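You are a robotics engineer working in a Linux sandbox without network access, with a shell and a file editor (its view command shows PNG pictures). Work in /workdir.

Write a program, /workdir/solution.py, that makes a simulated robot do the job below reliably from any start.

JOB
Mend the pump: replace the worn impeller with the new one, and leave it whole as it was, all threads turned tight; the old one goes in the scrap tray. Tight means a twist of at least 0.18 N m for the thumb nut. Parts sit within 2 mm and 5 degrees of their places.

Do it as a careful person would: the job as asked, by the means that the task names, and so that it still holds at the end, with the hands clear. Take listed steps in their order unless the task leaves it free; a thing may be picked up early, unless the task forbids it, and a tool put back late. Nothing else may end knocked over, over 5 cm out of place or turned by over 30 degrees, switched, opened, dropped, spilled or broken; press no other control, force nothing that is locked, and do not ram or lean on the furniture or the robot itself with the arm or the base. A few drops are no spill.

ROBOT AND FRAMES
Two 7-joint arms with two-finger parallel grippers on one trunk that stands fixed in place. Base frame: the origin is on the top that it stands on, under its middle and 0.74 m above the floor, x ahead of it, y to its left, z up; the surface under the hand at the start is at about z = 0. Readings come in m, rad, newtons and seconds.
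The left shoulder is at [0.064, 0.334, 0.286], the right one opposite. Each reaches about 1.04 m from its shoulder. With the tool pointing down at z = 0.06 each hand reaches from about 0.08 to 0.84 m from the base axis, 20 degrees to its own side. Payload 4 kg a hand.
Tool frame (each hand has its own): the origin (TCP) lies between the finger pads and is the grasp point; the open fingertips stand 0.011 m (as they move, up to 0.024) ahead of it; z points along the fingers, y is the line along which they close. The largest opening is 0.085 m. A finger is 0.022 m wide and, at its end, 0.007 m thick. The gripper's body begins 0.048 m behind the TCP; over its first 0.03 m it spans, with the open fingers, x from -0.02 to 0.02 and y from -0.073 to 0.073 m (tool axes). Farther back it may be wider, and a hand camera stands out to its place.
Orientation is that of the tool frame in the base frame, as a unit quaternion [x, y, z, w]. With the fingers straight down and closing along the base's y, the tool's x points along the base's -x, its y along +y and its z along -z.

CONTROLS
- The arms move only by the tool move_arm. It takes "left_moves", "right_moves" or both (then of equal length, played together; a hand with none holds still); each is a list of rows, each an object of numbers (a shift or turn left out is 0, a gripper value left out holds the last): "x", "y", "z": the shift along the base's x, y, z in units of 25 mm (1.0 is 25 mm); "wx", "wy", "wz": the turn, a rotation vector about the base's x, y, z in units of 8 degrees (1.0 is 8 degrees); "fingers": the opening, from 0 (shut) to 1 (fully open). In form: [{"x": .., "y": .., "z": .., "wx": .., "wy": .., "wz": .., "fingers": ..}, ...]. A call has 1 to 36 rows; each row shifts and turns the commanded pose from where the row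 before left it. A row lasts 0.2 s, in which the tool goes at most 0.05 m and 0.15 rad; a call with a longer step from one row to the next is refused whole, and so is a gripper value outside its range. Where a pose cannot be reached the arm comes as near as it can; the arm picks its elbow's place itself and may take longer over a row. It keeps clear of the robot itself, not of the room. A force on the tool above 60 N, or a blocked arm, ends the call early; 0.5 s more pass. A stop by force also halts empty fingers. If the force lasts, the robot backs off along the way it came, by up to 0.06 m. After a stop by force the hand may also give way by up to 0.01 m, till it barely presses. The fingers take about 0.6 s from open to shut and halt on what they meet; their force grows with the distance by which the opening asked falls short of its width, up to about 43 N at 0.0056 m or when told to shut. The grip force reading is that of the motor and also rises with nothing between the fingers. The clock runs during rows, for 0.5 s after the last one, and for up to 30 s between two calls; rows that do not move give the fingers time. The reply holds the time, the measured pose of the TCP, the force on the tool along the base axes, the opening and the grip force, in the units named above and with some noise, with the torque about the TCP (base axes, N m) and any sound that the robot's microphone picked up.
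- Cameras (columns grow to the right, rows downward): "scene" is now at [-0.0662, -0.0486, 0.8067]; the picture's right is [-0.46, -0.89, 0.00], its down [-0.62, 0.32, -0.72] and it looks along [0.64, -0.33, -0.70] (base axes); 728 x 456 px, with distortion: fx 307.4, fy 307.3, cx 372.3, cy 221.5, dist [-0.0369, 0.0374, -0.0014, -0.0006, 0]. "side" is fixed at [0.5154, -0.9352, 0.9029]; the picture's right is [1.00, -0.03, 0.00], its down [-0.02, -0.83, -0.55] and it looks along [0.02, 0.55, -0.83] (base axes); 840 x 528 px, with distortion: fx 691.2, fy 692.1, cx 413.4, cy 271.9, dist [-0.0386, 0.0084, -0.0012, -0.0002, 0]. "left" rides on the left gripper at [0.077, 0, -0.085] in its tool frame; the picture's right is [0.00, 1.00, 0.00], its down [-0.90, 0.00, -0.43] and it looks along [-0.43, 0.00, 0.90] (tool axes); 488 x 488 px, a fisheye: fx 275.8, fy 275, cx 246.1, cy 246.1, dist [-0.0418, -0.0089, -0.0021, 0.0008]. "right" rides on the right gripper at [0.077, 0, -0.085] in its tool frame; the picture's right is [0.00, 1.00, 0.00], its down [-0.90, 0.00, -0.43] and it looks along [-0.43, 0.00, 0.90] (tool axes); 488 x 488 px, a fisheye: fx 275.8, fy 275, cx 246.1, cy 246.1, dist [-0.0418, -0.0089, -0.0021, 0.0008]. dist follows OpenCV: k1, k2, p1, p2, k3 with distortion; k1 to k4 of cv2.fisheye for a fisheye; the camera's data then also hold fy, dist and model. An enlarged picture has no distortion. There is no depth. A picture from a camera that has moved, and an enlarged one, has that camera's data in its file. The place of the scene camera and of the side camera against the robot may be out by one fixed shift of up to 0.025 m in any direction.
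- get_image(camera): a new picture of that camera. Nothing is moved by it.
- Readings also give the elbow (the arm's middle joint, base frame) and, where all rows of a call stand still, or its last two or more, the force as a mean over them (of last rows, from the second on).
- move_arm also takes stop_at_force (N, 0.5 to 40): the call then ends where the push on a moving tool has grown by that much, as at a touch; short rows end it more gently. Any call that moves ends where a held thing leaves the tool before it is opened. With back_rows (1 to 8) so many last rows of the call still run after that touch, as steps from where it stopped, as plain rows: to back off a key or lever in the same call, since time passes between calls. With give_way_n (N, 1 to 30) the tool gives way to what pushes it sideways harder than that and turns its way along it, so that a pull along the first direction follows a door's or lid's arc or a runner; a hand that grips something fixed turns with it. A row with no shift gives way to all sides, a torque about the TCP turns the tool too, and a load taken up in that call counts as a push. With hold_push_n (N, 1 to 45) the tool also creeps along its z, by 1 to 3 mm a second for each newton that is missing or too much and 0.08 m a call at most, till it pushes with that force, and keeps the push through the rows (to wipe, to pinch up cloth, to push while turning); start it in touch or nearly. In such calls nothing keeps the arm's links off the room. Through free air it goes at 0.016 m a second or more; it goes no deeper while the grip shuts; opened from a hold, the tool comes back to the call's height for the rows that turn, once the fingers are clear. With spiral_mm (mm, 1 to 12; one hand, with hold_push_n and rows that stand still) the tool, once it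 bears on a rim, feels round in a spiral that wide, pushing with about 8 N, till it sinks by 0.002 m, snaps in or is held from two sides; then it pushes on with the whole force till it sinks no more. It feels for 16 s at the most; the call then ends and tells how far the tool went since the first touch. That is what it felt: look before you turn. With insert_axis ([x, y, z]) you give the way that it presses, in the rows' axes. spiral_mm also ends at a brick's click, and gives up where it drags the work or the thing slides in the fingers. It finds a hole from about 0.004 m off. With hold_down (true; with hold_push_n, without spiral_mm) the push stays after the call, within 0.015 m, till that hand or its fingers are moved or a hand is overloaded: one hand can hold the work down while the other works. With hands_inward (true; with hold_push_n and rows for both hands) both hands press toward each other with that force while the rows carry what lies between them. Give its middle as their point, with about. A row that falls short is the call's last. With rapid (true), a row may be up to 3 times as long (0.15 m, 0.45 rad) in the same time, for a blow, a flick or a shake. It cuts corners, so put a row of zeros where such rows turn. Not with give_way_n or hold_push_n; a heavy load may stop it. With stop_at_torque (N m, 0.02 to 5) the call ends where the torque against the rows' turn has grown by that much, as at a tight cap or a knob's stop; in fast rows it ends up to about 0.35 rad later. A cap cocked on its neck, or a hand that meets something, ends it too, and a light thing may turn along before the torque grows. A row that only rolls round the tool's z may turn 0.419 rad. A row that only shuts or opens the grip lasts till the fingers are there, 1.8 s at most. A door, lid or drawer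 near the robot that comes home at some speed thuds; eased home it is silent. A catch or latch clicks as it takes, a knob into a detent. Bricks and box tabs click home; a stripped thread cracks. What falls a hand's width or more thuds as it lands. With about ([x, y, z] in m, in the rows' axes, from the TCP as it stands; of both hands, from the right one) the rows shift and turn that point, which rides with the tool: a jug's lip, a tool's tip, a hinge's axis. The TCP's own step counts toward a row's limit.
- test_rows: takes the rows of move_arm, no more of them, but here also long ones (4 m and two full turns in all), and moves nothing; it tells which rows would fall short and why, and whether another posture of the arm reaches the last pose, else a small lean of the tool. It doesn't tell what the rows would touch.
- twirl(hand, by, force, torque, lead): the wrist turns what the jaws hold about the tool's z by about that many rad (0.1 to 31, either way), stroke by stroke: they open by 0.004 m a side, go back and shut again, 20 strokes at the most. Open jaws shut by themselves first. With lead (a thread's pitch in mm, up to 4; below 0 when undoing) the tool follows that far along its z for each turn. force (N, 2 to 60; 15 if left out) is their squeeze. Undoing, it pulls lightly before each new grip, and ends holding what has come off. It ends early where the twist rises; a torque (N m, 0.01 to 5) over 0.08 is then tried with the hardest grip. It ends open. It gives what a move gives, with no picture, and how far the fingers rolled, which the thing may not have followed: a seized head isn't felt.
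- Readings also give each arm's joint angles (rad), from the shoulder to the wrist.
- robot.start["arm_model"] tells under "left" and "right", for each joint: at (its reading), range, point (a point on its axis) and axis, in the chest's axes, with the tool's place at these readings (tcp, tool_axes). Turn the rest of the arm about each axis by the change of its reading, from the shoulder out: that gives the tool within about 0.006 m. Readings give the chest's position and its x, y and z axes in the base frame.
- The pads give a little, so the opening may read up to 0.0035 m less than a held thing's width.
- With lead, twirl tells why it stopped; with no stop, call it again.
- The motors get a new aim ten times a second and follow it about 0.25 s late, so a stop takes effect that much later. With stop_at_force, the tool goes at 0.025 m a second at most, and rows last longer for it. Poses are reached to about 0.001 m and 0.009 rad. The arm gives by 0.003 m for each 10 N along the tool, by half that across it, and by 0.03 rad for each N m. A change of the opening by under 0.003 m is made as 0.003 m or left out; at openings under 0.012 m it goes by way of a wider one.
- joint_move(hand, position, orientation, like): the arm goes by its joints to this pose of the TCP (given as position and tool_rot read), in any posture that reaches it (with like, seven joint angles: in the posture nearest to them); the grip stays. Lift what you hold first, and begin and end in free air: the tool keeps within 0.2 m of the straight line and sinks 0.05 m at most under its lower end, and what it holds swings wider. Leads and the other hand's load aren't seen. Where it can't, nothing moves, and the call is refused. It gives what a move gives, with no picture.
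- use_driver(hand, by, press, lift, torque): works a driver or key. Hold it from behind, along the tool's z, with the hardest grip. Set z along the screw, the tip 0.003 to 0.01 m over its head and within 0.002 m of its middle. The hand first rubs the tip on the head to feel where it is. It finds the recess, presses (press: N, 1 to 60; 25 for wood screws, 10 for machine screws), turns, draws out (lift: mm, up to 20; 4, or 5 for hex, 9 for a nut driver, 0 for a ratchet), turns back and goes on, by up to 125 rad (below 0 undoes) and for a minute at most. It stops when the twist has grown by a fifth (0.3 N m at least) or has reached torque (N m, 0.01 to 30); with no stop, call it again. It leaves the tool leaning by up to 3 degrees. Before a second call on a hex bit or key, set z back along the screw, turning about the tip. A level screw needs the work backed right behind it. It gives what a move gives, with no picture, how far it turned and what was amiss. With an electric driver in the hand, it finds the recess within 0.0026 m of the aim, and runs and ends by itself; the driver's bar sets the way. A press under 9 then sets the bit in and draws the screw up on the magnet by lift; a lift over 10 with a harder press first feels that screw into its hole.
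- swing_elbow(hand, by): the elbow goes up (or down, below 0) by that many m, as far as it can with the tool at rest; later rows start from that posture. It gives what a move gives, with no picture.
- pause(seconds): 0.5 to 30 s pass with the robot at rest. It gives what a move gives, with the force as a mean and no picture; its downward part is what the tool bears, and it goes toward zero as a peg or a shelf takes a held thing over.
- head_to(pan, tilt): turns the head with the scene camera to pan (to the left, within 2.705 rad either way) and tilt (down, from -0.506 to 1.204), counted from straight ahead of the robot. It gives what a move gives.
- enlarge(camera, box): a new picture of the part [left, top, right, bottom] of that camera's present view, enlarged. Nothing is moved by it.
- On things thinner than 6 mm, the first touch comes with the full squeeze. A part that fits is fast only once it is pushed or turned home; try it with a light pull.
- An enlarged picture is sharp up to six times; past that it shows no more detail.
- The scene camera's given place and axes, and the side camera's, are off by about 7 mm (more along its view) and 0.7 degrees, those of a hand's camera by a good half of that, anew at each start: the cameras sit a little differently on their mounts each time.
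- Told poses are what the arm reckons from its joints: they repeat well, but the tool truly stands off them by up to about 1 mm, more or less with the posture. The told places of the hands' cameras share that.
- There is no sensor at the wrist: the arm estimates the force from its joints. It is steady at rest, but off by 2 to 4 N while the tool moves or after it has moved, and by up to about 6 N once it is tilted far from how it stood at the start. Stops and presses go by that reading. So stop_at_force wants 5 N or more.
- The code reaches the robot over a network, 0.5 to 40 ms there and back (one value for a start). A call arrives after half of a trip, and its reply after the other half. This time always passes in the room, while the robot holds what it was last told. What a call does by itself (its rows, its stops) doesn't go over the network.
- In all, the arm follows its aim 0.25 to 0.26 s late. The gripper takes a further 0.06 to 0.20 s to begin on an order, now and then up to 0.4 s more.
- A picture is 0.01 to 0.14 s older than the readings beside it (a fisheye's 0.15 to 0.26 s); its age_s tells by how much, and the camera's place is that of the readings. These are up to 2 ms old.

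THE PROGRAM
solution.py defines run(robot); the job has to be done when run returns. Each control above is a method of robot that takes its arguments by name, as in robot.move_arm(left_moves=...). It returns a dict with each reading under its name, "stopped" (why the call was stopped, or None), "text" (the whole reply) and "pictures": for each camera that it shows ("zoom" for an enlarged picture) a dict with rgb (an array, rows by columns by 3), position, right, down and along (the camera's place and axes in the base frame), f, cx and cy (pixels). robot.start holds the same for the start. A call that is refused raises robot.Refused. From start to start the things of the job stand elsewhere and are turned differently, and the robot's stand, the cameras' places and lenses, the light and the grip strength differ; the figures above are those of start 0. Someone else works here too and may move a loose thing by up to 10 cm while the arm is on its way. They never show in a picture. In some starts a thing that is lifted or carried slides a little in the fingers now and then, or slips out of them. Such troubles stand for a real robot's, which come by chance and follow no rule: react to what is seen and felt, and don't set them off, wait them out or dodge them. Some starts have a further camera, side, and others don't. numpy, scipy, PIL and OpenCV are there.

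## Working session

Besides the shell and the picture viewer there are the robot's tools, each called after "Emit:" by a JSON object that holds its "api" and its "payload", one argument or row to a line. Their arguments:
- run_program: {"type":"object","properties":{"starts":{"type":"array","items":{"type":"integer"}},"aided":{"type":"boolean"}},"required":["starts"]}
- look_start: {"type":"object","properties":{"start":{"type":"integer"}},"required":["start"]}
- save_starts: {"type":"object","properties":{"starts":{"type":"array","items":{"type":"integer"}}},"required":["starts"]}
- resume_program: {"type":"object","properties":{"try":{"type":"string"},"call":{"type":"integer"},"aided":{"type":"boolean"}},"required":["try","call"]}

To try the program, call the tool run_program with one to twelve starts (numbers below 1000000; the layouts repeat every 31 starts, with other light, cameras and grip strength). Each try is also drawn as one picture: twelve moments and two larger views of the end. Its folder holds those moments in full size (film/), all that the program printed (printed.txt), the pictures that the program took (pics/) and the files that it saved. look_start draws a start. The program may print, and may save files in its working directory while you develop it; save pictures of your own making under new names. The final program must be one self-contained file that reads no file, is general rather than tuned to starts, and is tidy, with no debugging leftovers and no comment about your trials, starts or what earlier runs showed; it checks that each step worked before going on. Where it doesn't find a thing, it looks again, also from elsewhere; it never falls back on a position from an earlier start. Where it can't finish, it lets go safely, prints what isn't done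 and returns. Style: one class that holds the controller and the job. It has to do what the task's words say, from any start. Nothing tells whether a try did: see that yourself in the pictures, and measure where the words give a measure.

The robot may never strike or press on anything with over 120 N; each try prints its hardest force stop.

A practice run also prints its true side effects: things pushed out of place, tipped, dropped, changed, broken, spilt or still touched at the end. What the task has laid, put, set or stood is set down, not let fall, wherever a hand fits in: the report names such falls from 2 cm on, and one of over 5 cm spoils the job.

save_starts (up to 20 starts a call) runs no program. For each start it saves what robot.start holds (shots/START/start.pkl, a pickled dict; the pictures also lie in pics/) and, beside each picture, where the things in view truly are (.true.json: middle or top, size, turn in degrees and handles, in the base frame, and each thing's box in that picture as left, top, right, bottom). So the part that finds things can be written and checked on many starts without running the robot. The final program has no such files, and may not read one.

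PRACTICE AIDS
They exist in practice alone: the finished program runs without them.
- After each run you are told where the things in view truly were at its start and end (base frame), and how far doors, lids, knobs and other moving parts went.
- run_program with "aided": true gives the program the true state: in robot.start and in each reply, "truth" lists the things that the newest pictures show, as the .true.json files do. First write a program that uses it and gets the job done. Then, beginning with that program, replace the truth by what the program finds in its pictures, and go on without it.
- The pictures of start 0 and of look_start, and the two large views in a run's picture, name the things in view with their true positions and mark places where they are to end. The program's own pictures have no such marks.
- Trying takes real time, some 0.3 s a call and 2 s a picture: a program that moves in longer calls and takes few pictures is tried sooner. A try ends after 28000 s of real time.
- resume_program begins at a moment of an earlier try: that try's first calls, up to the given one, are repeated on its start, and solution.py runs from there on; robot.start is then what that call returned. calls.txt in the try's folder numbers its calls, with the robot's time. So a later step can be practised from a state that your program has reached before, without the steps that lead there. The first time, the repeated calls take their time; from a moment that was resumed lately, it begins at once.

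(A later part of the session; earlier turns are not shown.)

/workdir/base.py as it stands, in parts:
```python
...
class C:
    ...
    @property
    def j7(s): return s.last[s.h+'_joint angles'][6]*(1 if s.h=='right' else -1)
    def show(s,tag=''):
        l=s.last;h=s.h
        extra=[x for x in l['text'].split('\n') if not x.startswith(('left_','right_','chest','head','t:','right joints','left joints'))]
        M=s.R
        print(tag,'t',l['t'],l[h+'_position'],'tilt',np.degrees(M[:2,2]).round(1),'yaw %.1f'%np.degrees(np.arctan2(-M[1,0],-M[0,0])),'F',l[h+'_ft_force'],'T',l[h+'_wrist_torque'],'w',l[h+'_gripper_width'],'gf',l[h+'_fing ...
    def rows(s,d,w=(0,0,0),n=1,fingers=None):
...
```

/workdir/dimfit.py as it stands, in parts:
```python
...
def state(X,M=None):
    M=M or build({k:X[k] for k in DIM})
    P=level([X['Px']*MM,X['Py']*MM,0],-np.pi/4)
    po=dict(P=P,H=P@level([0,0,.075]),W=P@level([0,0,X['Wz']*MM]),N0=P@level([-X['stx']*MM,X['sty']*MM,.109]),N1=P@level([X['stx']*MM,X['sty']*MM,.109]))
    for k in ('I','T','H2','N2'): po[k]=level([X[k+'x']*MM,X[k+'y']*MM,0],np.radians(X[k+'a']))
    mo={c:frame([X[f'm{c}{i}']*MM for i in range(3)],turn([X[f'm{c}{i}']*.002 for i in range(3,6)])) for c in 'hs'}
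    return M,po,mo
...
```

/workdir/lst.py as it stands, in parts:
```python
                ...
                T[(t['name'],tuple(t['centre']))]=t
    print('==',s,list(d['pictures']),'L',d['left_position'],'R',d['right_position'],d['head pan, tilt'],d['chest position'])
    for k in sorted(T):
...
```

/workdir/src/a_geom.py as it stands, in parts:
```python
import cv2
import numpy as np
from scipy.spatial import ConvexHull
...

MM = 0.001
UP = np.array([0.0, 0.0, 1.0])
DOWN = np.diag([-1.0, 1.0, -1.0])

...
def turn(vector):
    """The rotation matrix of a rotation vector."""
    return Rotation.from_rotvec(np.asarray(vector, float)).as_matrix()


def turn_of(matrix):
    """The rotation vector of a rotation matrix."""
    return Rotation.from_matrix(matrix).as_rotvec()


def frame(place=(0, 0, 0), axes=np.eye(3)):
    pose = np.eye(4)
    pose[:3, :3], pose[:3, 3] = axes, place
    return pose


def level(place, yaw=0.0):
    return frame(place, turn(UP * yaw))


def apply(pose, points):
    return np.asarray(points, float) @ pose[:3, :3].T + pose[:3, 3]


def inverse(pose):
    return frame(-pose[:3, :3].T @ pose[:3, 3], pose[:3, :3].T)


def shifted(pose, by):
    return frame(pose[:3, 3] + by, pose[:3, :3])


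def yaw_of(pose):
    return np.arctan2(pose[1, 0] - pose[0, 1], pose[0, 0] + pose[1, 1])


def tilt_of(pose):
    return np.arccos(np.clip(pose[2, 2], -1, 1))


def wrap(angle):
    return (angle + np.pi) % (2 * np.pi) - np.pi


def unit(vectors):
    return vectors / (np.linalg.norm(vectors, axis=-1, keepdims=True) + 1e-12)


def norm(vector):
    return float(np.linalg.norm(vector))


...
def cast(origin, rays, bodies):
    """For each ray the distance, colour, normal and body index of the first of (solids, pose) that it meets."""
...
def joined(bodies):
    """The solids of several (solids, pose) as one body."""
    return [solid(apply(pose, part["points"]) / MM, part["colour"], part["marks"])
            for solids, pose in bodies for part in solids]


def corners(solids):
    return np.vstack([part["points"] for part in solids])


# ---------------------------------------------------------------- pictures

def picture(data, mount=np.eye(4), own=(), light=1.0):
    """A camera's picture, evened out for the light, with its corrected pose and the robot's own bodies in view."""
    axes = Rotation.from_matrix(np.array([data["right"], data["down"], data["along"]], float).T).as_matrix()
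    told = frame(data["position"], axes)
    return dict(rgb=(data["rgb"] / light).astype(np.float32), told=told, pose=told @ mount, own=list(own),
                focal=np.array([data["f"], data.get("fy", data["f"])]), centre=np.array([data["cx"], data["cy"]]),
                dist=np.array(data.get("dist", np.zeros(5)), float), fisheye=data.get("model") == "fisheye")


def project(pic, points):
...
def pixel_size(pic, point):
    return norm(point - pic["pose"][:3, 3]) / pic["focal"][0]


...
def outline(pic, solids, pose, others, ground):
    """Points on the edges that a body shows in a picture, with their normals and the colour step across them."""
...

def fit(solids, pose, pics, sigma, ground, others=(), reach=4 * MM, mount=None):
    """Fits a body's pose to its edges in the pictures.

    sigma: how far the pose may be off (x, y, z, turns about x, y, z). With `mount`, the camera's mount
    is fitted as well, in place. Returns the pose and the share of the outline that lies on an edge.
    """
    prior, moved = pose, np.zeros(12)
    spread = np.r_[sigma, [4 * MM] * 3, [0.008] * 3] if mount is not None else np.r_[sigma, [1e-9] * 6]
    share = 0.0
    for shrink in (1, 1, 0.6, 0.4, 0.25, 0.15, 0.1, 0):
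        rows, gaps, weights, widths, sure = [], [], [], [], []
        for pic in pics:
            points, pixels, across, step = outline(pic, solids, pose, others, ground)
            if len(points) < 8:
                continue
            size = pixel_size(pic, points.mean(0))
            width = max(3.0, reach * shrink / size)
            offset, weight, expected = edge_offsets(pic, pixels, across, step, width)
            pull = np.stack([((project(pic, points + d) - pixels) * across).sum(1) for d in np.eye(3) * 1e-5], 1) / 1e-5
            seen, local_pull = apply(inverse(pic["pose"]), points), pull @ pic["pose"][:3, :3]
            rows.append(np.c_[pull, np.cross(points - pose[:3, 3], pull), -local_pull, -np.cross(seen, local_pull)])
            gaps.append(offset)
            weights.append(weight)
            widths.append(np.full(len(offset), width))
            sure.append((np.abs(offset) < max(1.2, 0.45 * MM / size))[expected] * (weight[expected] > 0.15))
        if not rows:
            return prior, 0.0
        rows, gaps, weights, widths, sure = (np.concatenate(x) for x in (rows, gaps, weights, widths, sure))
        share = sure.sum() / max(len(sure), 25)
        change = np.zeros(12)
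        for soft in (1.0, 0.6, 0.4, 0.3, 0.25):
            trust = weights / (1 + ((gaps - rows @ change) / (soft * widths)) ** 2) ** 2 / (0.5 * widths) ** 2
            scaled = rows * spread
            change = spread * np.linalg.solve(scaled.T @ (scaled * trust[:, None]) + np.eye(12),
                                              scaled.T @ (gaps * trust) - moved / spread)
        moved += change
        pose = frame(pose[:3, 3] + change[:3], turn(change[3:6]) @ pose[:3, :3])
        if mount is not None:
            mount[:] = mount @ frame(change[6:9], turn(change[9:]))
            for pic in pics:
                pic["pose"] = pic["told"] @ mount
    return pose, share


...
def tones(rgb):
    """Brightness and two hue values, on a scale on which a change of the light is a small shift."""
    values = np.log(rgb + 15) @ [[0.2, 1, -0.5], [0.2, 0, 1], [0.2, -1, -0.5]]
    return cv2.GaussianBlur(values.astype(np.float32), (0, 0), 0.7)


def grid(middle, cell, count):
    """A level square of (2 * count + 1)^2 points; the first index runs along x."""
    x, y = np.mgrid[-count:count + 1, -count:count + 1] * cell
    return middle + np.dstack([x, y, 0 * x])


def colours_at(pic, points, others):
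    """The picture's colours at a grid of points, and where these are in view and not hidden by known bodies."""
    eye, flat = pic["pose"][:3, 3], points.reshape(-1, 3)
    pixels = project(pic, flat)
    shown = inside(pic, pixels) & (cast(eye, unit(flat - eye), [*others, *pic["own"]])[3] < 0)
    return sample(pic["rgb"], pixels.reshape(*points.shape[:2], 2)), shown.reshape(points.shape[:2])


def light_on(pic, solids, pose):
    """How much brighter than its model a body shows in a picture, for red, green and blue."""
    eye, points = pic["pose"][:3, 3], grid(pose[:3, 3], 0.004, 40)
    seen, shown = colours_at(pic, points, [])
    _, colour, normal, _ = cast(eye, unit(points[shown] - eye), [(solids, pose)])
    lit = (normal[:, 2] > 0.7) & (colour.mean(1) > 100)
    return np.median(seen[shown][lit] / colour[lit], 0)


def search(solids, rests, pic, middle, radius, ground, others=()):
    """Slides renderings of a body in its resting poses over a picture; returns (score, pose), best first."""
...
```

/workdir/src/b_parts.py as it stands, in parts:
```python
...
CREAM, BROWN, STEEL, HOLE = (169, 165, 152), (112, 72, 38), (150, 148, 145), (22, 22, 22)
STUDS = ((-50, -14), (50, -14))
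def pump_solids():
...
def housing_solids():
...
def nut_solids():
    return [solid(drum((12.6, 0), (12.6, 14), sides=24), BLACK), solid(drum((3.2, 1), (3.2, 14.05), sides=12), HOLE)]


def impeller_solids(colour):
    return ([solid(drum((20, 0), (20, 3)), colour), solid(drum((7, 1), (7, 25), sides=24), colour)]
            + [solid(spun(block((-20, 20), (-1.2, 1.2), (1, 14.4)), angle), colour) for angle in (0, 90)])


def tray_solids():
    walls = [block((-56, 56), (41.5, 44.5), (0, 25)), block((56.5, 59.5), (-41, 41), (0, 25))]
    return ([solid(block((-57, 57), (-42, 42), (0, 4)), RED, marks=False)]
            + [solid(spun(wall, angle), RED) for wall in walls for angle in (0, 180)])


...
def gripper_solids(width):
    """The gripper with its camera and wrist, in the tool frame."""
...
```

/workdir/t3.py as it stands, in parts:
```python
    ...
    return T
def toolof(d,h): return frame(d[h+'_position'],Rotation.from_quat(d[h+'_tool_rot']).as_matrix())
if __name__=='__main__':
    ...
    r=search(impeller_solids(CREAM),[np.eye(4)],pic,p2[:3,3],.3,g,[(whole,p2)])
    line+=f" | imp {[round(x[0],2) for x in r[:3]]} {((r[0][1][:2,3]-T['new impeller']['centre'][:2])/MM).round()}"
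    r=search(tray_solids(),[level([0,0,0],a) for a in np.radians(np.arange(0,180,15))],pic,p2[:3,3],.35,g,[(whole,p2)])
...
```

```bash
cd /workdir; python3 - <<'E'
s=open('src/a_geom.py').read()
s=s.replace('''def fit(solids, pose, pics, sigma, ground, others=(), reach=4 * MM, mount=None):
    """Fits a body's pose to its edges in the pictures.

    sigma: how far the pose may be off (x, y, z, turns about x, y, z). With `mount`, the camera's mount
    is fitted as well, in place. Returns the pose and the share of the outline that lies on an edge.
    """''','''def fit(solids, pose, pics, sigma, ground, others=(), reach=4 * MM, axes=np.eye(3), mount=None):
    """Fits a body's pose to its edges in the pictures.

    sigma: how far the pose may be off, along and about `axes`. With `mount`, the camera's mount is
    fitted as well, in place. Returns the pose and the share of the outline that lies on an edge.
    """''')
s=s.replace('''            rows.append(np.c_[pull, np.cross(points - pose[:3, 3], pull), -local_pull, -np.cross(seen, local_pull)])''','''            rows.append(np.c_[pull @ axes, np.cross(points - pose[:3, 3], pull) @ axes,
                              -local_pull, -np.cross(seen, local_pull)])''')
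s=s.replace('''pose = frame(pose[:3, 3] + change[:3], turn(change[3:6]) @ pose[:3, :3])''','''pose = frame(pose[:3, 3] + axes @ change[:3], turn(axes @ change[3:6]) @ pose[:3, :3])''')
s=s.replace('''def tilt_of(pose):''','''def pointing_down(place, yaw):
    return frame(place, turn(UP * yaw) @ DOWN)


def swing(start, end):
    """The shortest rotation that takes one direction to another."""
    axis = np.cross(start, end)
    return turn(unit(axis) * np.arctan2(norm(axis), start @ end))


def tilt_of(pose):''')
s=s.replace('''def light_on(''','''def heights_of(bodies, points, side=1):
    """The height of the bodies' upper (side -1: lower) surface at a grid of points; nan beside them."""
    eye = points.mean((0, 1)) + 50 * side * UP
    rays = unit(points.reshape(-1, 3) - eye)
    depth = cast(eye, rays, bodies)[0]
    return np.where(np.isfinite(depth), eye[2] + rays[:, 2] * depth, np.nan).reshape(points.shape[:2])


def gaps_to(taken):
    """For each cell of a map, its distance from the nearest taken cell."""
    return cv2.distanceTransform((~taken).astype(np.uint8), cv2.DIST_L2, 5) * CELL


def light_on(''')
s=s.replace('''MM = 0.001
''','''MM = 0.001
CELL = 4 * MM
''')
open('src/a_geom.py','w').write(s)
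E
cat >> src/b_parts.py <<'E'


def part(solids, turns, seat=(0, 0, 0), grip=0, width=0):
    """turns: the yaws that look different; seat: its place on the pump; grip: the TCP's height over its foot."""
    return dict(solids=solids, turns=np.radians(turns), seat=level(np.array(seat) * MM), grip=grip * MM,
                width=width * MM, radius=np.linalg.norm(corners(solids)[:, :2], axis=1).max(),
                height=corners(solids)[:, 2].max())


NUTS = ("first nut", "second nut")
PARTS = {"pump": part(pump_solids(), range(0, 360, 20)),
         "tray": part(tray_solids(), range(0, 180, 15)),
         "housing": part(housing_solids(), range(0, 360, 15), (0, 0, 75), 63, 28),
         "worn impeller": part(impeller_solids(BROWN), (0, 30, 60), (0, 0, 80), 40, 14),
         "new impeller": part(impeller_solids(CREAM), (0, 30, 60), (0, 0, 80), 40, 14),
         **{name: part(nut_solids(), (0,), (*stud, 109), 28, 25.5) for name, stud in zip(NUTS, STUDS)}}
WHOLE = joined([(PARTS[name]["solids"], PARTS[name]["seat"]) for name in ("pump", "housing", *NUTS)])
PITCH = 1 * MM
THREAD = 6 * MM
TIGHT = 0.30
E
cat > src/d_job.py <<'E'


class PumpRepair:
    """Replaces the pump's impeller with one hand, going by that hand's camera and by touch.

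    A step that cannot be done raises RuntimeError; a thing that has left the fingers raises LookupError.
    """

    def __init__(self, robot):
        self.robot = robot
        self.state = robot.start
        self.hand = None
        self.aim = None
        self.mount = np.eye(4)
        self.light = np.ones(3)
        self.ground = None
        self.place = {}
        self.held = None
        self.in_hand = None
        self.strokes = {}
        self.cells = self.free = self.foreign = None

    # ------------------------------------------------------------ the arm

    def reading(self, name):
        return np.array(self.state[f"{self.hand}_{name}"])

    def tool(self):
        return frame(self.reading("position"), Rotation.from_quat(self.reading("tool_rot")).as_matrix())

    def log(self, *what):  # dev
        t = self.tool()  # dev
        heard = [x for x in self.state["text"].split("\n") if x.startswith("heard")]  # dev
        print(f"{self.state['t']:6.1f} #{self.robot.count}", *[np.round(w, 2).tolist() if isinstance(w, (np.ndarray, float)) else w for w in what], "|", (t[:3, 3] / MM).round(1), "yaw %.0f" % np.degrees(yaw_of(t @ frame(axes=DOWN))), "F", self.reading("ft_force"), "Tz", self.reading("wrist_torque")[2], "w", (self.reading("gripper_width") / MM).round(1), "j7", self.reading("joint angles")[6], "el", self.reading("elbow").round(2), *heard, self.state["stopped"] or "")  # dev

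    def show(self, pose):  # dev
        p = inverse(self.place["pump"]) @ pose  # dev
        return f"[{(p[:3, 3] / MM).round(1)} tilt {np.degrees(tilt_of(p)):.1f} yaw {np.degrees(yaw_of(p)):.1f}]"  # dev

    def play(self, rows, **options):
        """Sends rows to the arm; returns why it was stopped, if it was."""
        self.state = self.robot.move_arm(**{f"{self.hand}_moves": rows}, **options)
        if self.state["stopped"] or "heard" in self.state["text"]: self.log("   .")  # dev
        if self.state["stopped"]:
            self.aim = self.tool()
        self.check_hold()
        return self.state["stopped"]

    def check_hold(self):
        if self.held and self.reading("gripper_width") < PARTS[self.held]["width"] - 5 * MM:
            name, self.held = self.held, None
            self.place[name] = self.tool() @ self.in_hand
            raise LookupError(f"the {name} slipped out of the fingers")

    def step(self, shift=(0, 0, 0), turning=(0, 0, 0), count=1, **options):
        """Shifts and turns the commanded pose in `count` equal rows."""
        shift, turning = np.array(shift, float) / count, np.array(turning, float) / count
        row = dict(zip(("x", "y", "z", "wx", "wy", "wz"), np.r_[shift / 0.025, turning / np.radians(8)].tolist()))
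        while count:
            rows = min(count, 36)
            count -= rows
            self.aim = frame(self.aim[:3, 3] + shift * rows, turn(turning * rows) @ self.aim[:3, :3])
            if self.play([row] * rows, **options):
                break
        return self.state["stopped"]

    def rise(self, by, pace=0.02, **options):
        return self.step(UP * by, count=int(abs(by) / pace) + 1, **options)

    def roll(self, by, pace=0.4, **options):
        """Rolls the tool about its own axis, anticlockwise as seen from above."""
        return self.step(turning=-self.aim[:3, 2] * by, count=int(abs(by) / pace) + 1, **options)

    def fingers(self, width):
        self.play([{"fingers": float(np.clip(width / 0.085, 0, 1))}])

    def rest(self):
        self.state = self.robot.pause(seconds=0.5)
        self.check_hold()

    def roll_to(self, target):
        """The roll that leads to this pose, the way round that the last joint allows."""
        upright = swing(self.aim[:3, 2], target[:3, 2]) @ self.aim[:3, :3]
        by = -turn_of(upright.T @ target[:3, :3])[2]
        wound = self.winding * self.reading("joint angles")[6]
        return by if abs(wound + by) < max(2.8, abs(wound) + 0.05) else wrap(wound + by) - wound

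    def go(self, target, pace=0.03, **options):
        """Goes straight to a pose."""
        by = self.roll_to(target)
        if abs(by) > 0.6:
            self.roll(by)
        shift, turning = target[:3, 3] - self.aim[:3, 3], turn_of(target[:3, :3] @ self.aim[:3, :3].T)
        return self.step(shift, turning, int(max(norm(shift) / pace, norm(turning) / 0.13)) + 1, **options)

    def arrive(self, target, pace=0.03):
        """Goes to a pose in free air and makes sure that the tool is there."""
        for _ in range(3):
            stopped = self.go(target, pace)
            miss = inverse(self.tool()) @ target
            if not stopped and norm(miss[:3, 3]) < 3 * MM and norm(turn_of(miss[:3, :3])) < 0.03:
                return
            self.log("SHORT", miss[:3, 3] / MM, turn_of(miss[:3, :3]))  # dev
            self.rest()
            self.aim = self.tool()
        raise RuntimeError("the arm does not get where it has to go")

    def in_reach(self, pose):
        return norm(apply(pose, self.wrist) - self.shoulder) < self.span

    def leaning(self, pose, about):
        """The pose, leant about a point by as little as brings it well within the arm's reach."""
        axis = unit(np.cross(about - self.shoulder, UP))
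        for angle in np.radians(np.arange(0, 46, 3)):
            leant = frame(about, turn(axis * angle)) @ shifted(pose, -about)
            if self.in_reach(leant):
                break
        return leant

    def travel(self, target):
        """Goes up, across above everything on the pump, and down to a pose."""
        hang = PARTS[self.held]["grip"] + 5 * MM if self.held else 0.03
        height = self.place["pump"][2, 3] + max(0.185, 0.145 + hang)
        if norm((target - self.aim)[:2, 3]) > 0.012 or abs(self.roll_to(target)) > 0.3:
            for pose in (self.aim, target):
                above = shifted(pose, UP * max(0, height - pose[2, 3]))
                self.arrive(self.leaning(above, above[:3, 3]))
        self.arrive(target)

    def choose_hand(self, hand):
        self.hand = hand
        self.aim = self.tool()
        model = self.robot.start["arm_model"][hand]
        joints, axes = np.array(model["point"]), np.array(model["tool_axes"])
        self.shoulder = joints[1] + self.state["chest position"]
        self.span = 0.955 * (norm(joints[3] - joints[1]) + norm(joints[5] - joints[3]))
        self.wrist = -UP * norm(joints[5] - model["tcp"])
        self.winding = -np.sign(axes[2] @ model["axis"][6])
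        self.lens = picture(self.robot.start["pictures"][hand])
        self.camera = inverse(self.aim) @ self.lens["told"]

    # ------------------------------------------------------------ looking

    def look(self, point=None, span=None):
        """A picture of the hand's camera: all of its view, or enlarged to `span` either side of a point."""
        self.rest()
        if point is None:
            data = self.robot.get_image(camera=self.hand)["pictures"][self.hand]
        else:
            lens = dict(self.lens, pose=self.tool() @ self.camera @ self.mount)
            size = len(lens["rgb"]) - 1
            half = int(np.clip(span / pixel_size(lens, point), size / 12, size / 3))
            u, v = np.clip(project(lens, point)[0], half, size - half).astype(int).tolist()
            data = self.robot.enlarge(camera=self.hand, box=[u - half, v - half, u + half, v + half])["pictures"]["zoom"]
        own = [(gripper_solids(self.reading("gripper_width")), self.tool())]
        return picture(data, self.mount, own, self.light)

    def look_at(self, name, pose):
        return self.look(apply(pose, UP * PARTS[name]["height"] / 2), 1.25 * PARTS[name]["radius"] + 0.012)

    def bodies(self, *but):
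        """The solids and poses of the known things."""
        known = dict(self.place, **({self.held: self.tool() @ self.in_hand} if self.held else {}))
        return [(PARTS[name]["solids"], pose) for name, pose in known.items() if name not in but]

    def match(self, name, pose, pic, sigma, **options):
        """Fits a thing to a picture, trying each setting of an impeller's vanes."""
        turns = PARTS[name]["turns"] if "impeller" in name else (0,)
        fits = [fit(PARTS[name]["solids"], pose @ level((0, 0, 0), angle), [pic], sigma, self.ground,
                    self.bodies(name), **options) for angle in turns]
        best = max(fits, key=lambda result: result[1])
        self.robot.note(name, pic, PARTS[name]["solids"], pose, best, sigma, self.ground, self.bodies(name), options)  # dev
        return best

    def sight(self, name, pose):
        """Measures a thing that should stand near this pose; tells whether it is there."""
        pose, share = self.match(name, pose, self.look_at(name, pose), [8 * MM, 8 * MM, MM / 2, 0.004, 0.004, 0.2],
                                 reach=7 * MM)
        self.log("sight", name, self.show(pose), share)  # dev
        if share > 0.5:
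            self.place[name] = pose
        return share > 0.5

    def hits(self, name, pic, near, radius):
        rests = [level(UP * self.place["pump"][2, 3], angle) for angle in PARTS[name]["turns"]]
        return search(PARTS[name]["solids"], rests, pic, near, radius, self.ground, self.bodies(name))

    def find(self, name, near):
        """Searches the table for a loose thing, about a point first and then all round the pump."""
        self.place.pop(name, None)
        pump = self.place["pump"]
        spots = [near, near] + [apply(pump, [x, y, 0]) for x, y in ((0, -0.05), (-0.2, -0.05), (0.15, -0.05))] * 2
        for index, spot in enumerate(spots):
            above = pointing_down(np.r_[spot[:2], pump[2, 3] + 0.3], self.yaw + index * np.pi / 2)
            self.travel(self.leaning(above, above[:3, 3]))
            for score, pose in self.hits(name, self.look(), spot, 0.25)[:2]:
                self.log("find", name, score, self.show(pose))  # dev
                if score > 0.25 and self.sight(name, pose):
                    return
        raise RuntimeError(f"the {name} is not to be found")

    def sight_held(self):
        """Measures how the held thing sits between the fingers."""
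        name = self.held
        pic = self.look_at(name, self.tool() @ self.in_hand)
        tool = self.tool()
        pose, share = self.match(name, tool @ self.in_hand, pic, [3 * MM, MM, 2 * MM, 0.01, 0.06, 0.06],
                                 axes=tool[:3, :3])
        if share > 0.4:
            self.in_hand = inverse(tool) @ pose
        self.log("held", name, self.in_hand[:3, 3] / MM, np.degrees(self.in_hand[:2, 2]), share)  # dev

    def sight_pump(self):
        """Measures the pump from where the hand is now, which takes out the arm's own small errors there."""
        pump = self.place["pump"]
        names = [name for name in ("pump", "housing") if name in self.place and self.seated(name)]
        solids = joined([(PARTS[name]["solids"], inverse(pump) @ self.place[name]) for name in names])
        pic = self.look(apply(pump, [0, 0, 0.09]), 0.08)
        pose, share = fit(solids, pump, [pic], [MM, MM, 1e-5, 1e-5, 1e-5, 0.005], self.ground, self.bodies(*names),
                          reach=2 * MM)
        self.robot.note("pump", pic, solids, pump, (pose, share), None, self.ground, self.bodies(*names), {})  # dev
        self.log("pump", self.show(pose), share)  # dev
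        return pose if share > 0.4 else pump

    def seat(self, name):
        return self.place["pump"] @ PARTS[name]["seat"]

    def seated(self, name, within=3 * MM):
        return norm((self.place[name] - self.seat(name))[:3, 3]) < within

    # ------------------------------------------------------------ getting to know the work place

    def spot_pump(self):
        """Finds the pump roughly in the hands' pictures and takes the hand that has it in view."""
        rests = [level((0, 0, 0), angle) for angle in PARTS["pump"]["turns"]]
        found = []
        for hand in ("right", "left"):
            self.choose_hand(hand)
            pic = self.look()
            for score, pose in search(WHOLE, rests, pic, self.aim[:3, 3], 0.3, None)[:2]:
                colours, shown = colours_at(pic, grid(pose[:3, 3], 0.005, 26), [(WHOLE, pose)])
                ground = np.median(colours[shown], 0)
                pose, share = fit(WHOLE, pose, [pic], [0.02, 0.02, 1e-5, 1e-5, 1e-5, 0.2], ground, reach=15 * MM)
                found.append((score + share, hand, pose, pic, ground))
        merit, hand, pose, pic, ground = max(found, key=lambda hit: hit[0])
        print("spot", [round(f[0], 2) for f in found])  # dev
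        if merit < 0.6:
            raise RuntimeError("the pump is not to be found")
        self.choose_hand(hand)
        self.light = light_on(pic, WHOLE, pose)
        self.ground = ground / self.light
        self.place["pump"] = pose
        pic["rgb"] /= self.light
        return pic

    def survey(self):
        """Measures the pump and the camera's mount from four sides, and maps the table."""
        wide, near = [self.spot_pump()], []
        pump = self.place["pump"]
        self.yaw = yaw_of(pump) + np.pi / 2
        views = [pointing_down(apply(pump, [0, 0, 0.22]), self.yaw + k * np.pi / 2) @ frame([-0.01, 0.03 * (-1) ** k, 0])
                 for k in range(4)]
        self.arrive(frame(np.r_[pump[:2, 3], self.aim[2, 3]], self.aim[:3, :3]))
        for view in sorted(views, key=self.roll_to)[::int(-self.winding * np.sign(self.reading("joint angles")[6])) or 1]:
            self.arrive(view)
            near.append(self.look(apply(pump, [0, 0, 0.08]), 0.1))
            wide.append(self.look())
            self.log("view")  # dev
        pump, share = fit(WHOLE, pump, near, [0.02, 0.02, 1e-4, 1e-5, 1e-5, 0.1], self.ground, reach=10 * MM,
                          mount=self.mount)
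        self.log("PUMP", pump[:3, 3] / MM, np.degrees(yaw_of(pump)), share, self.mount[:3, 3] / MM, np.degrees(turn_of(self.mount[:3, :3])))  # dev
        if share < 0.45:
            raise RuntimeError("the pump does not look as it should from near by")
        self.place["pump"], self.yaw = pump, yaw_of(pump) + np.pi / 2
        self.place.update({name: self.seat(name) for name in ("housing", "worn impeller", *NUTS)})
        for pic in wide:
            pic["pose"] = pic["told"] @ self.mount
        for name in ("tray", "new impeller"):
            score, pose = max((hit for pic in wide for hit in self.hits(name, pic, pump[:3, 3], 0.3)),
                              key=lambda hit: hit[0])
            self.log("hit", name, score, self.show(pose))  # dev
            if score > 0.45:
                self.place[name] = pose
            else:
                self.find(name, pump[:3, 3])
        self.cells = grid(pump[:3, 3], CELL, 125)
        self.free, self.foreign = np.zeros((2, *self.cells.shape[:2]), bool)
        for pic in wide:
            self.map_table(pic)
        self.robot.map(self)  # dev

    def map_table(self, pic):
        """Notes where a picture shows the bare table and where it shows something unknown."""
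        colours, shown = colours_at(pic, self.cells, self.bodies())
        shown = gaps_to(~shown) > 2.5 * CELL
        off = tones(colours) - tones(self.ground[None, None])
        bare = (np.linalg.norm(off[..., 1:], axis=2) < 0.13) & (np.abs(off[..., 0] + 0.1) < 0.4)
        self.free |= shown & bare
        self.foreign = (self.foreign | shown) & ~self.free

    def room(self, *but):
        """For heights a centimetre apart, the distance of each cell from what stands higher than that.

        Unknown things are taken to rise steeply from their outline, as the leaning leaflet does.
        """
        heights = np.nan_to_num(heights_of(self.bodies(self.held, *but), self.cells) - self.cells[..., 2])
        heights = np.maximum(heights, np.minimum(2.2 * gaps_to(~self.foreign), 0.28))
        return np.array([np.minimum(gaps_to(heights > 0.01 * layer), 1) for layer in range(30)])

    def cell_of(self, points):
        index = np.round((points - self.cells[0, 0])[..., :2] / CELL).astype(int)
        return tuple(np.moveaxis(np.clip(index, 0, len(self.cells) - 1), -1, 0))

    def clearance(self, room, pose, width):
        """How far the gripper stays from everything round it on its way down to this pose."""
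        points = apply(pose, underside(round(width, 3)))
        layer = np.clip((points[:, 2] - self.cells[0, 0, 2] - 3 * MM) / 0.01, 0, len(room) - 1).astype(int)
        return room[(layer, *self.cell_of(points))].min()

    # ------------------------------------------------------------ picking up and setting down

    def grasp_for(self, name):
        """The tool's pose for taking a thing from above, turned to where the gripper has room."""
        pose, kind = self.place[name], PARTS[name]
        middle = apply(pose, UP * kind["grip"])
        if self.seated(name):
            return pointing_down(middle, self.yaw)
        room = self.room(name)
        own = yaw_of(pose) + np.pi / 2 if name == "housing" else self.yaw
        turns = np.radians(np.arange(-180, 180, 15))
        merit = [min(self.clearance(room, pointing_down(middle, own + angle), kind["width"] + 0.016), 0.025)
                 - 0.002 * abs(angle) for angle in turns]
        self.log("grasp", name, np.degrees(turns[np.argmax(merit)]), max(merit) / MM)  # dev
        return pointing_down(middle, own + turns[np.argmax(merit)])

    def take(self, name):
        """Looks where a loose thing is now, grips it and lifts it a little."""
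        kind = PARTS[name]
        for _ in range(6):
            grasp = self.grasp_for(name)
            self.travel(shifted(grasp, UP * 0.045))
            self.fingers(kind["width"] + 0.016)
            if not self.sight(name, self.place[name]):
                self.find(name, self.place[name][:3, 3])
                continue
            shift = apply(self.place[name], UP * kind["grip"]) - grasp[:3, 3]
            if norm(shift) < 0.012 and self.grip(name, shifted(grasp, shift), 0.03):
                self.rise(0.03)
                return
        raise RuntimeError(f"the {name} could not be picked up")

    def grip(self, name, grasp, above):
        """Comes down on a thing from this far above and shuts on it; backs off if it is not between the fingers."""
        kind = PARTS[name]
        self.arrive(shifted(grasp, UP * above))
        self.go(grasp, 0.005, stop_at_force=8)
        if norm(self.tool()[:3, 3] - grasp[:3, 3]) < 2.5 * MM:
            self.fingers(0)
            self.log("grip", name)  # dev
            if abs(self.reading("gripper_width") - kind["width"]) < 3.5 * MM:
                self.held, self.in_hand = name, inverse(self.tool()) @ self.place.pop(name)
                return True
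            self.fingers(kind["width"] + 0.012)
        self.rise(above)
        return False

    def let_go(self, gap=0.012):
        name, self.held = self.held, None
        self.place[name] = self.tool() @ self.in_hand
        self.fingers(PARTS[name]["width"] + gap)

    def holding_at(self, place, yaw):
        """The tool's pose, turned to about this yaw, that has the held thing upright at a place."""
        tool = pointing_down((0, 0, 0), yaw)
        tool = frame(axes=swing(tool[:3, :3] @ self.in_hand[:3, 2], UP) @ tool[:3, :3])
        return shifted(tool, place - apply(tool, self.in_hand[:3, 3]))

    def touch_down(self, target, depth=5 * MM):
        """Lowers the held thing till it bears; returns how far above the target that is."""
        self.go(shifted(target, -UP * depth), 0.002, stop_at_force=5)
        self.log("touch", (self.tool()[2, 3] - target[2, 3]) / MM)  # dev
        return self.tool()[2, 3] - target[2, 3]

    def parking_spot(self):
        """A bare spot of the table near the pump with room for the held thing and the gripper."""
        kind, room = PARTS[self.held], self.room()
        spare = np.minimum(room[0], gaps_to(~self.free)) - kind["radius"]
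        merit = np.minimum(spare, 0.06) - 0.15 * np.linalg.norm((self.cells - self.aim[:3, 3])[..., :2], axis=2)
        for index in np.argsort(-merit[::3, ::3], axis=None)[:400]:
            spot = self.cells[::3, ::3].reshape(-1, 3)[index]
            pose = self.holding_at(spot, self.yaw)
            if (spare[self.cell_of(spot)] > 0.005 and self.in_reach(shifted(pose, UP * 0.15))
                    and self.clearance(room, pose, kind["width"] + 0.016) > 0.02):
                return spot
        raise RuntimeError(f"there is no room to set the {self.held} down")

    def park(self):
        """Sets the held thing down on the table."""
        name = self.held
        for _ in range(4):
            spot = self.parking_spot()
            self.travel(shifted(self.holding_at(spot, self.yaw), UP * 0.04))
            self.sight_held()
            target = self.holding_at(spot, self.yaw)
            self.arrive(shifted(target, UP * 0.012))
            if self.touch_down(target, 0.01) < 6 * MM:
                self.let_go()
                self.rise(0.045)
                self.sight(name, level(spot, yaw_of(self.place[name])))
                return
            self.free[self.cell_of(spot)] = False
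            self.rise(0.04)
        raise RuntimeError(f"the {name} could not be set down")

    # ------------------------------------------------------------ the nuts

    def stroke_start(self, name, way, height):
        """The tool's pose on a nut that stands this far above its seat, for half turns `way` round."""
        middle = apply(self.seat(name), UP * (PARTS[name]["grip"] + height))
        return pointing_down(middle, self.yaw + (self.winding - way) * np.pi / 2)

    def comes_off(self):
        """Pulls lightly at what the fingers hold and tells whether it follows."""
        before = self.tool()[2, 3]
        self.rise(4 * MM)
        self.log("pull", (self.tool()[2, 3] - before) / MM)  # dev
        if self.tool()[2, 3] - before > 2.5 * MM:
            return True
        self.rise(-4 * MM)
        return False

    def undo_nut(self, name):
        """Turns a nut off its stud, half a turn at a time, and lifts it off."""
        start = self.stroke_start(name, 1, 0)
        self.travel(shifted(start, UP * 0.04))
        self.fingers(0.036)
        if not self.grip(name, start, 0.03):
            raise RuntimeError(f"the {name} could not be gripped")
        for stroke in range(1, 31):
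            self.rise(PITCH / 2)
            self.roll(np.pi)
            self.log("stroke", stroke)  # dev
            if stroke > THREAD / PITCH and self.comes_off():
                self.strokes[name] = stroke
                self.rise(0.025, 0.005)
                return
            self.held = None
            self.fingers(0.036)
            self.roll(-np.pi)
            self.go(shifted(start, UP * min(stroke * PITCH / 2, THREAD)))
            self.fingers(0)
            self.held = name
        raise RuntimeError(f"the {name} does not come off")

    def twist(self):
        self.rest()
        return self.reading("wrist_torque")[2]

    def tighten(self):
        """Turns the gripped nut on in small steps till it is tight, and opens; tells whether it was tight."""
        for _ in range(14):
            loaded = self.twist()
            self.log("twist")  # dev
            if loaded - self.slack > TIGHT:
                break
            self.roll(-np.radians(3))
        self.fingers(0.036)
        self.slack = self.twist()
        self.log("slack", loaded - self.slack)  # dev
        return loaded - self.slack > 0.85 * TIGHT

    def run_down(self, name):
        """Turns a nut that sits on its stud down till it is tight."""
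        for stroke in range(30):
            height = max(THREAD - stroke * PITCH / 2, 0)
            self.go(self.stroke_start(name, -1, height))
            self.slack = self.twist()
            self.fingers(0)
            self.rise(-PITCH)
            stopped = self.roll(-np.pi, 0.4 if stroke < self.strokes[name] - 3 else 0.1, stop_at_torque=0.14)
            self.log("stroke", stroke)  # dev
            if stopped and self.tighten():
                self.place[name] = self.seat(name)
                return
            self.fingers(0.036)
        raise RuntimeError(f"the {name} does not get tight")

    # ------------------------------------------------------------ fitting

    def bring_to_seat(self, drop, bears, yaw):
        """Threads the held thing on from `drop` above its seat, till it bears at about `bears` above it."""
        name = self.held
        for attempt in range(5):
            self.travel(shifted(self.holding_at(self.seat(name)[:3, 3], yaw()), UP * (drop + 0.012)))
            self.sight_held()
            seat = self.sight_pump() @ PARTS[name]["seat"]
            target = self.holding_at(seat[:3, 3] + UP * bears, yaw())
            self.arrive(shifted(target, UP * (drop - bears + 0.004)))
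            if self.touch_down(target) < 3 * MM:
                return
            self.rise(0.012)
        raise RuntimeError(f"the {name} does not go onto its seat")

    def fit_nut(self, name):
        self.take(name)
        self.bring_to_seat(0.014, THREAD, lambda: self.yaw + (self.winding + 1) * np.pi / 2)
        self.let_go(0.0105)
        self.run_down(name)
        self.rise(0.04)

    def remove_nut(self, name):
        self.undo_nut(name)
        self.park()

    def remove_housing(self):
        name = "housing"
        grasp = self.grasp_for(name)
        self.travel(shifted(grasp, UP * 0.045))
        self.fingers(0.044)
        if not self.grip(name, grasp, 0.035):
            raise RuntimeError("the housing could not be gripped")
        self.rise(0.06, 0.005)
        self.log("lifted")  # dev
        self.park()

    def remove_worn(self):
        name = "worn impeller"
        grasp = self.grasp_for(name)
        self.travel(shifted(grasp, UP * 0.045))
        self.fingers(0.03)
        self.sight(name, self.place[name])
        if not self.grip(name, grasp, 0.025):
            raise RuntimeError("the worn impeller could not be gripped")
        for _ in range(14):
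            self.rise(2 * MM)
            self.log("pull")  # dev
            if self.tool()[2, 3] - grasp[2, 3] > 6 * MM:
                break
        self.rise(0.03, 0.005)
        self.scrap()

    def scrap(self):
        """Sets the held thing down in the tray."""
        for _ in range(4):
            tray = self.place["tray"]
            nearest = np.clip(apply(inverse(tray), self.shoulder), [-0.022, -0.008, 0.004], [0.022, 0.008, 0.004])
            spot, room = apply(tray, nearest), self.room("tray")
            poses = [self.leaning(self.holding_at(spot, self.yaw + angle), spot) for angle in np.radians(range(-30, 181, 30))]
            target = max(poses, key=lambda pose: min(self.clearance(room, pose, 0.03), 0.03) - 0.002 * abs(self.roll_to(pose)))
            self.travel(shifted(target, UP * 0.07))
            if not self.sight("tray", tray):
                self.find("tray", tray[:3, 3])
            elif norm(apply(self.place["tray"], nearest) - spot) < 6 * MM:
                self.sight_held()
                self.arrive(shifted(target, UP * 0.03))
                if self.touch_down(target, 0.01) < 0.014:
                    self.let_go()
                    self.rise(0.06)
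                    self.sight("worn impeller", level(spot, yaw_of(self.place["worn impeller"])))
                    return
                self.rise(0.05)
        raise RuntimeError("the worn impeller could not be laid in the tray")

    def fit_impeller(self):
        name = "new impeller"
        self.take(name)
        self.bring_to_seat(0.014, MM, lambda: self.yaw)
        base, start = self.reading("ft_force")[2], self.aim[2, 3]
        for _ in range(20):
            self.rise(-2 * MM)
            self.log("press")  # dev
            if "snap" in self.state["text"] or self.reading("ft_force")[2] - base > 48:
                break
        self.rise(self.tool()[2, 3] - self.aim[2, 3] - 2 * MM)
        self.log("eased")  # dev
        self.let_go()
        self.rise(0.045)
        self.sight(name, self.seat(name) @ level((0, 0, 0), yaw_of(self.place[name]) - yaw_of(self.seat(name))))

    def fit_housing(self):
        name = "housing"
        self.take(name)
        self.bring_to_seat(0.048, 0, lambda: yaw_of(self.seat(name)) - yaw_of(frame(axes=DOWN) @ self.in_hand))
        self.rise(-5 * MM)
        self.log("pressed")  # dev
        self.rise(4 * MM)
        self.let_go()
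        self.rise(0.045)
        pose, share = self.match(name, self.seat(name), self.look_at(name, self.seat(name)), [MM, MM, 2 * MM, 0.03, 0.03, 0.02])
        self.log("housing", self.show(pose), share)  # dev
        self.place[name] = self.seat(name)

    def work(self):
        self.survey()
        for name in NUTS:
            self.remove_nut(name)
        self.remove_housing()
        self.remove_worn()
        self.fit_impeller()
        self.fit_housing()
        for name in NUTS:
            self.fit_nut(name)
        self.rise(0.1)


def run(robot):
    robot = Spy(robot)  # dev
    try:
        PumpRepair(robot).work()
    except (RuntimeError, LookupError) as trouble:
        print("Not done:", trouble)
        traceback.print_exc(file=sys.stdout)  # dev
    robot.save()  # dev
E
python3 - <<'E'
s=open('/workdir/src/b_parts.py').read()
s=s.replace('''def part(solids''','''@lru_cache
def underside(width):
    """Points all over the side of the gripper that faces ahead, in the tool frame."""
    points = grid(np.zeros(3), 5 * MM, 22)
    points[..., 2] = heights_of([(gripper_solids(width), np.eye(4))], points)
    return points[np.isfinite(points[..., 2])]


def part(solids''')
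open('/workdir/src/b_parts.py','w').write(s)
s=open('/workdir/src/a_geom.py').read()
s=s.replace("import cv2\n","from functools import lru_cache\n\nimport cv2\n",1)
s=s.replace('''def heights_of(bodies, points, side=1):
    """The height of the bodies' upper (side -1: lower) surface at a grid of points; nan beside them."""
    eye = points.mean((0, 1)) + 50 * side * UP''','''def heights_of(bodies, points):
    """The height of the bodies' upper surface at a grid of points; nan beside them."""
    eye = points.mean((0, 1)) + 50 * UP''')
open('/workdir/src/a_geom.py','w').write(s)
E
cat > /workdir/src/c_spy.py <<'E'


import sys, traceback, pickle
np.set_printoptions(suppress=True, linewidth=250)


class Spy:
    def __init__(self, robot):
        self.r, self.count, self.notes, self.start, self.Refused = robot, 0, [], robot.start, robot.Refused

    def __getattr__(self, name):
        def call(**k):
            self.count += 1
            return getattr(self.r, name)(**k)
        return call

    def note(self, name, pic, solids, prior, best, sigma, ground, others, options):
        im = np.clip(pic["rgb"][:, :, ::-1], 0, 255).astype(np.uint8).copy()
        _, px, _, step = outline(pic, solids, best[0], others, ground)
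        for q, st in zip(px, step):
            cv2.circle(im, tuple(np.round(q * 8).astype(int).tolist()), 8, (0, 255, 0) if norm(st) > .25 else (255, 0, 255), -1, cv2.LINE_AA, 3)
        cv2.putText(im, f"{self.count} {name} {best[1]:.2f}", (5, 22), 0, .7, (0, 255, 255), 2)
        cv2.imwrite(f"fit_{self.count:04d}.jpg", im)
        self.notes.append(dict(n=self.count, name=name, pic=dict(pic, rgb=pic["rgb"].astype(np.float16)), solids=solids, prior=prior, best=best, sigma=sigma, ground=ground, others=others, options=options))

    def map(self, job):
        im = np.zeros((*job.free.shape, 3), np.uint8)
        im[job.free] = (0, 160, 0); im[job.foreign] = (0, 0, 200)
        im[np.isfinite(heights_of(job.bodies(), job.cells))] = (255, 255, 255)
        cv2.imwrite("map.png", cv2.resize(im[::-1, ::-1], None, fx=2, fy=2, interpolation=0))

    def save(self):
        pickle.dump(self.notes, open("notes.pkl", "wb"))
E
cat > /workdir/build.py <<'E'
import sys,glob,re
final='final' in sys.argv
out=''
for f in sorted(glob.glob('/workdir/src/*.py')):
    if final and 'spy' in f: continue
    out+=open(f).read()
if final:
    out=''.join(l for l in out.splitlines(True) if not l.rstrip().endswith('# dev'))
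    out=re.sub(r'\n\n\n+(    )',r'\n\n\1',out)
open('/workdir/solution.py','w').write(out)
compile(out,'solution.py','exec'); print(len(out.splitlines()),'lines')
E
cd /workdir; python3 build.py; python3 -c "
exec(open('solution.py').read()); print(underside(0.04).shape, underside(0.04).max(0))"
```

```text
1145 lines
(569, 3) [0.1       0.06      0.0214211]
```

Emit:
{"api": "run_program", "payload": {
  "starts": [0]
}}

```text
start 0: the program ran to its end; ended at 210 s after 146 calls; force stops 0; side effects: none; picture: runs/014_start0/film.png
truly, at the start (base frame, m): pump gasket middle [0.523, -0.453, 0.074], turned -45.0 degrees; pump housing middle [0.534, -0.442, 0.107], turned -45.0 degrees; new impeller middle [0.598, -0.39, 0.013], turned 108.0 degrees; thumb nut middle [0.478, -0.427, 0.116], turned -45.0 degrees; thumb nut middle [0.549, -0.498, 0.116], turned -45.0 degrees; scrap tray top [0.692, -0.515, 0.004], turned -46.0 degrees; scrap tray middle [0.692, -0.515, 0.013], turned -46.0 degrees; pump leaflet middle [0.777, -0.359, 0.133], turned -45.0 degrees
truly, at the end (base frame, m): pump gasket middle [0.523, -0.453, 0.074], turned -45.0 degrees; pump housing middle [0.534, -0.442, 0.107], turned -45.0 degrees; new impeller middle [0.598, -0.39, 0.013], turned 108.0 degrees; thumb nut middle [0.379, -0.336, 0.007], turned -72.0 degrees; thumb nut middle [0.549, -0.498, 0.116], turned -45.0 degrees; scrap tray top [0.692, -0.515, 0.004], turned -46.0 degrees; scrap tray middle [0.692, -0.515, 0.013], turned -46.0 degrees; pump leaflet middle [0.777, -0.359, 0.133], turned -45.0 degrees
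] yaw -136 F [-0.1 -1.4  0.8] Tz -0.11 w 25.8 j7 0.365 el [ 0.23 -0.54  0.61] 
 168.3 #114 pull 0.0 | [ 478.2 -427.   142.6] yaw -136 F [ 2.5 -1.1 -7.3] Tz -0.08 w 25.8 j7 0.368 el [ 0.23 -0.54  0.61] 
 178.0 #121 stroke 11 | [ 478.3 -426.8  143.2] yaw -135 F [1.2 0.1 0.6] Tz 0.0 w 25.8 j7 0.375 el [ 0.23 -0.54  0.61] 
 178.7 #122 pull 0.0 | [ 478.4 -426.8  143.2] yaw -135 F [ 3.4 -0.1 -6.7] Tz 0.03 w 25.8 j7 0.377 el [ 0.23 -0.54  0.61] 
 188.5 #129 stroke 12 | [ 478.1 -427.4  144. ] yaw -135 F [-2.7  0.   4.1] Tz 0.08 w 25.8 j7 0.379 el [ 0.23 -0.54  0.61] 
 189.2 #130 pull 0.1 | [ 478.1 -427.4  144.1] yaw -135 F [ 1.6 -1.9 -4.7] Tz 0.09 w 25.8 j7 0.379 el [ 0.23 -0.54  0.61] 
 199.0 #137 stroke 13 | [ 478.4 -426.9  144. ] yaw -135 F [-0.2  0.8 -0.9] Tz 0.01 w 25.8 j7 0.38 el [ 0.23 -0.54  0.61] 
 199.7 #138 pull 3.2 | [ 478.1 -427.   147.2] yaw -136 F [-0.9 -0.3 -0.8] Tz 0.02 w 25.8 j7 0.386 el [ 0.23 -0.54  0.61] 
 208.8 #145 held first nut [-2.67, 0.52, 31.16] [3.4, -0.28] 0.63 | [ 395.6 -341.1   68.9] yaw 44 F [-1.1  0.5  1.7] Tz 0.11 w 25.8 j7 -1.244 el [ 0.28 -0.12  0.57] 
 209.8 #146    . | [ 394.1 -341.3   43.3] yaw 44 F [-1.9  1.4  0. ] Tz 0.19 w 0.0 j7 -1.258 el [ 0.3  -0.1   0.54] stopped in row 1 (right hand): the held thing left the tool; the commanded pose is now the measured one
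Not done: the first nut slipped out of the fingers
Traceback (most recent call last):
  File "solution.py", line 1141, in run
    PumpRepair(robot).work()
    ~~~~~~~~~~~~~~~~~~~~~~^^
  File "solution.py", line 1128, in work
    self.remove_nut(name)
    ~~~~~~~~~~~~~~~^^^^^^
  File "solution.py", line 1045, in remove_nut
    self.park()
    ~~~~~~~~~^^
  File "solution.py", line 937, in park
    self.arrive(shifted(target, UP * 0.012))
    ~~~~~~~~~~~^^^^^^^^^^^^^^^^^^^^^^^^^^^^^
  File "solution.py", line 631, in arrive
    stopped = self.go(target, pace)
  File "solution.py", line 626, in go
    return self.step(shift, turning, int(max(norm(shift) / pace, norm(turning) / 0.13)) + 1, **options)
           ~~~~~~~~~^^^^^^^^^^^^^^^^^^^^^^^^^^^^^^^^^^^^^^^^^^^^^^^^^^^^^^^^^^^^^^^^^^^^^^^^^^^^^^^^^^^
  File "solution.py", line 595, in step
    if self.play([row] * rows, **options):
       ~~~~~~~~~^^^^^^^^^^^^^^^^^^^^^^^^^
  File "solution.py", line 578, in play
    self.check_hold()
    ~~~~~~~~~~~~~~~^^
  File "solution.py", line 585, in check_hold
    raise LookupError(f"the {name} slipped out of the fingers")
LookupError: the first nut slipped out of the fingers
```

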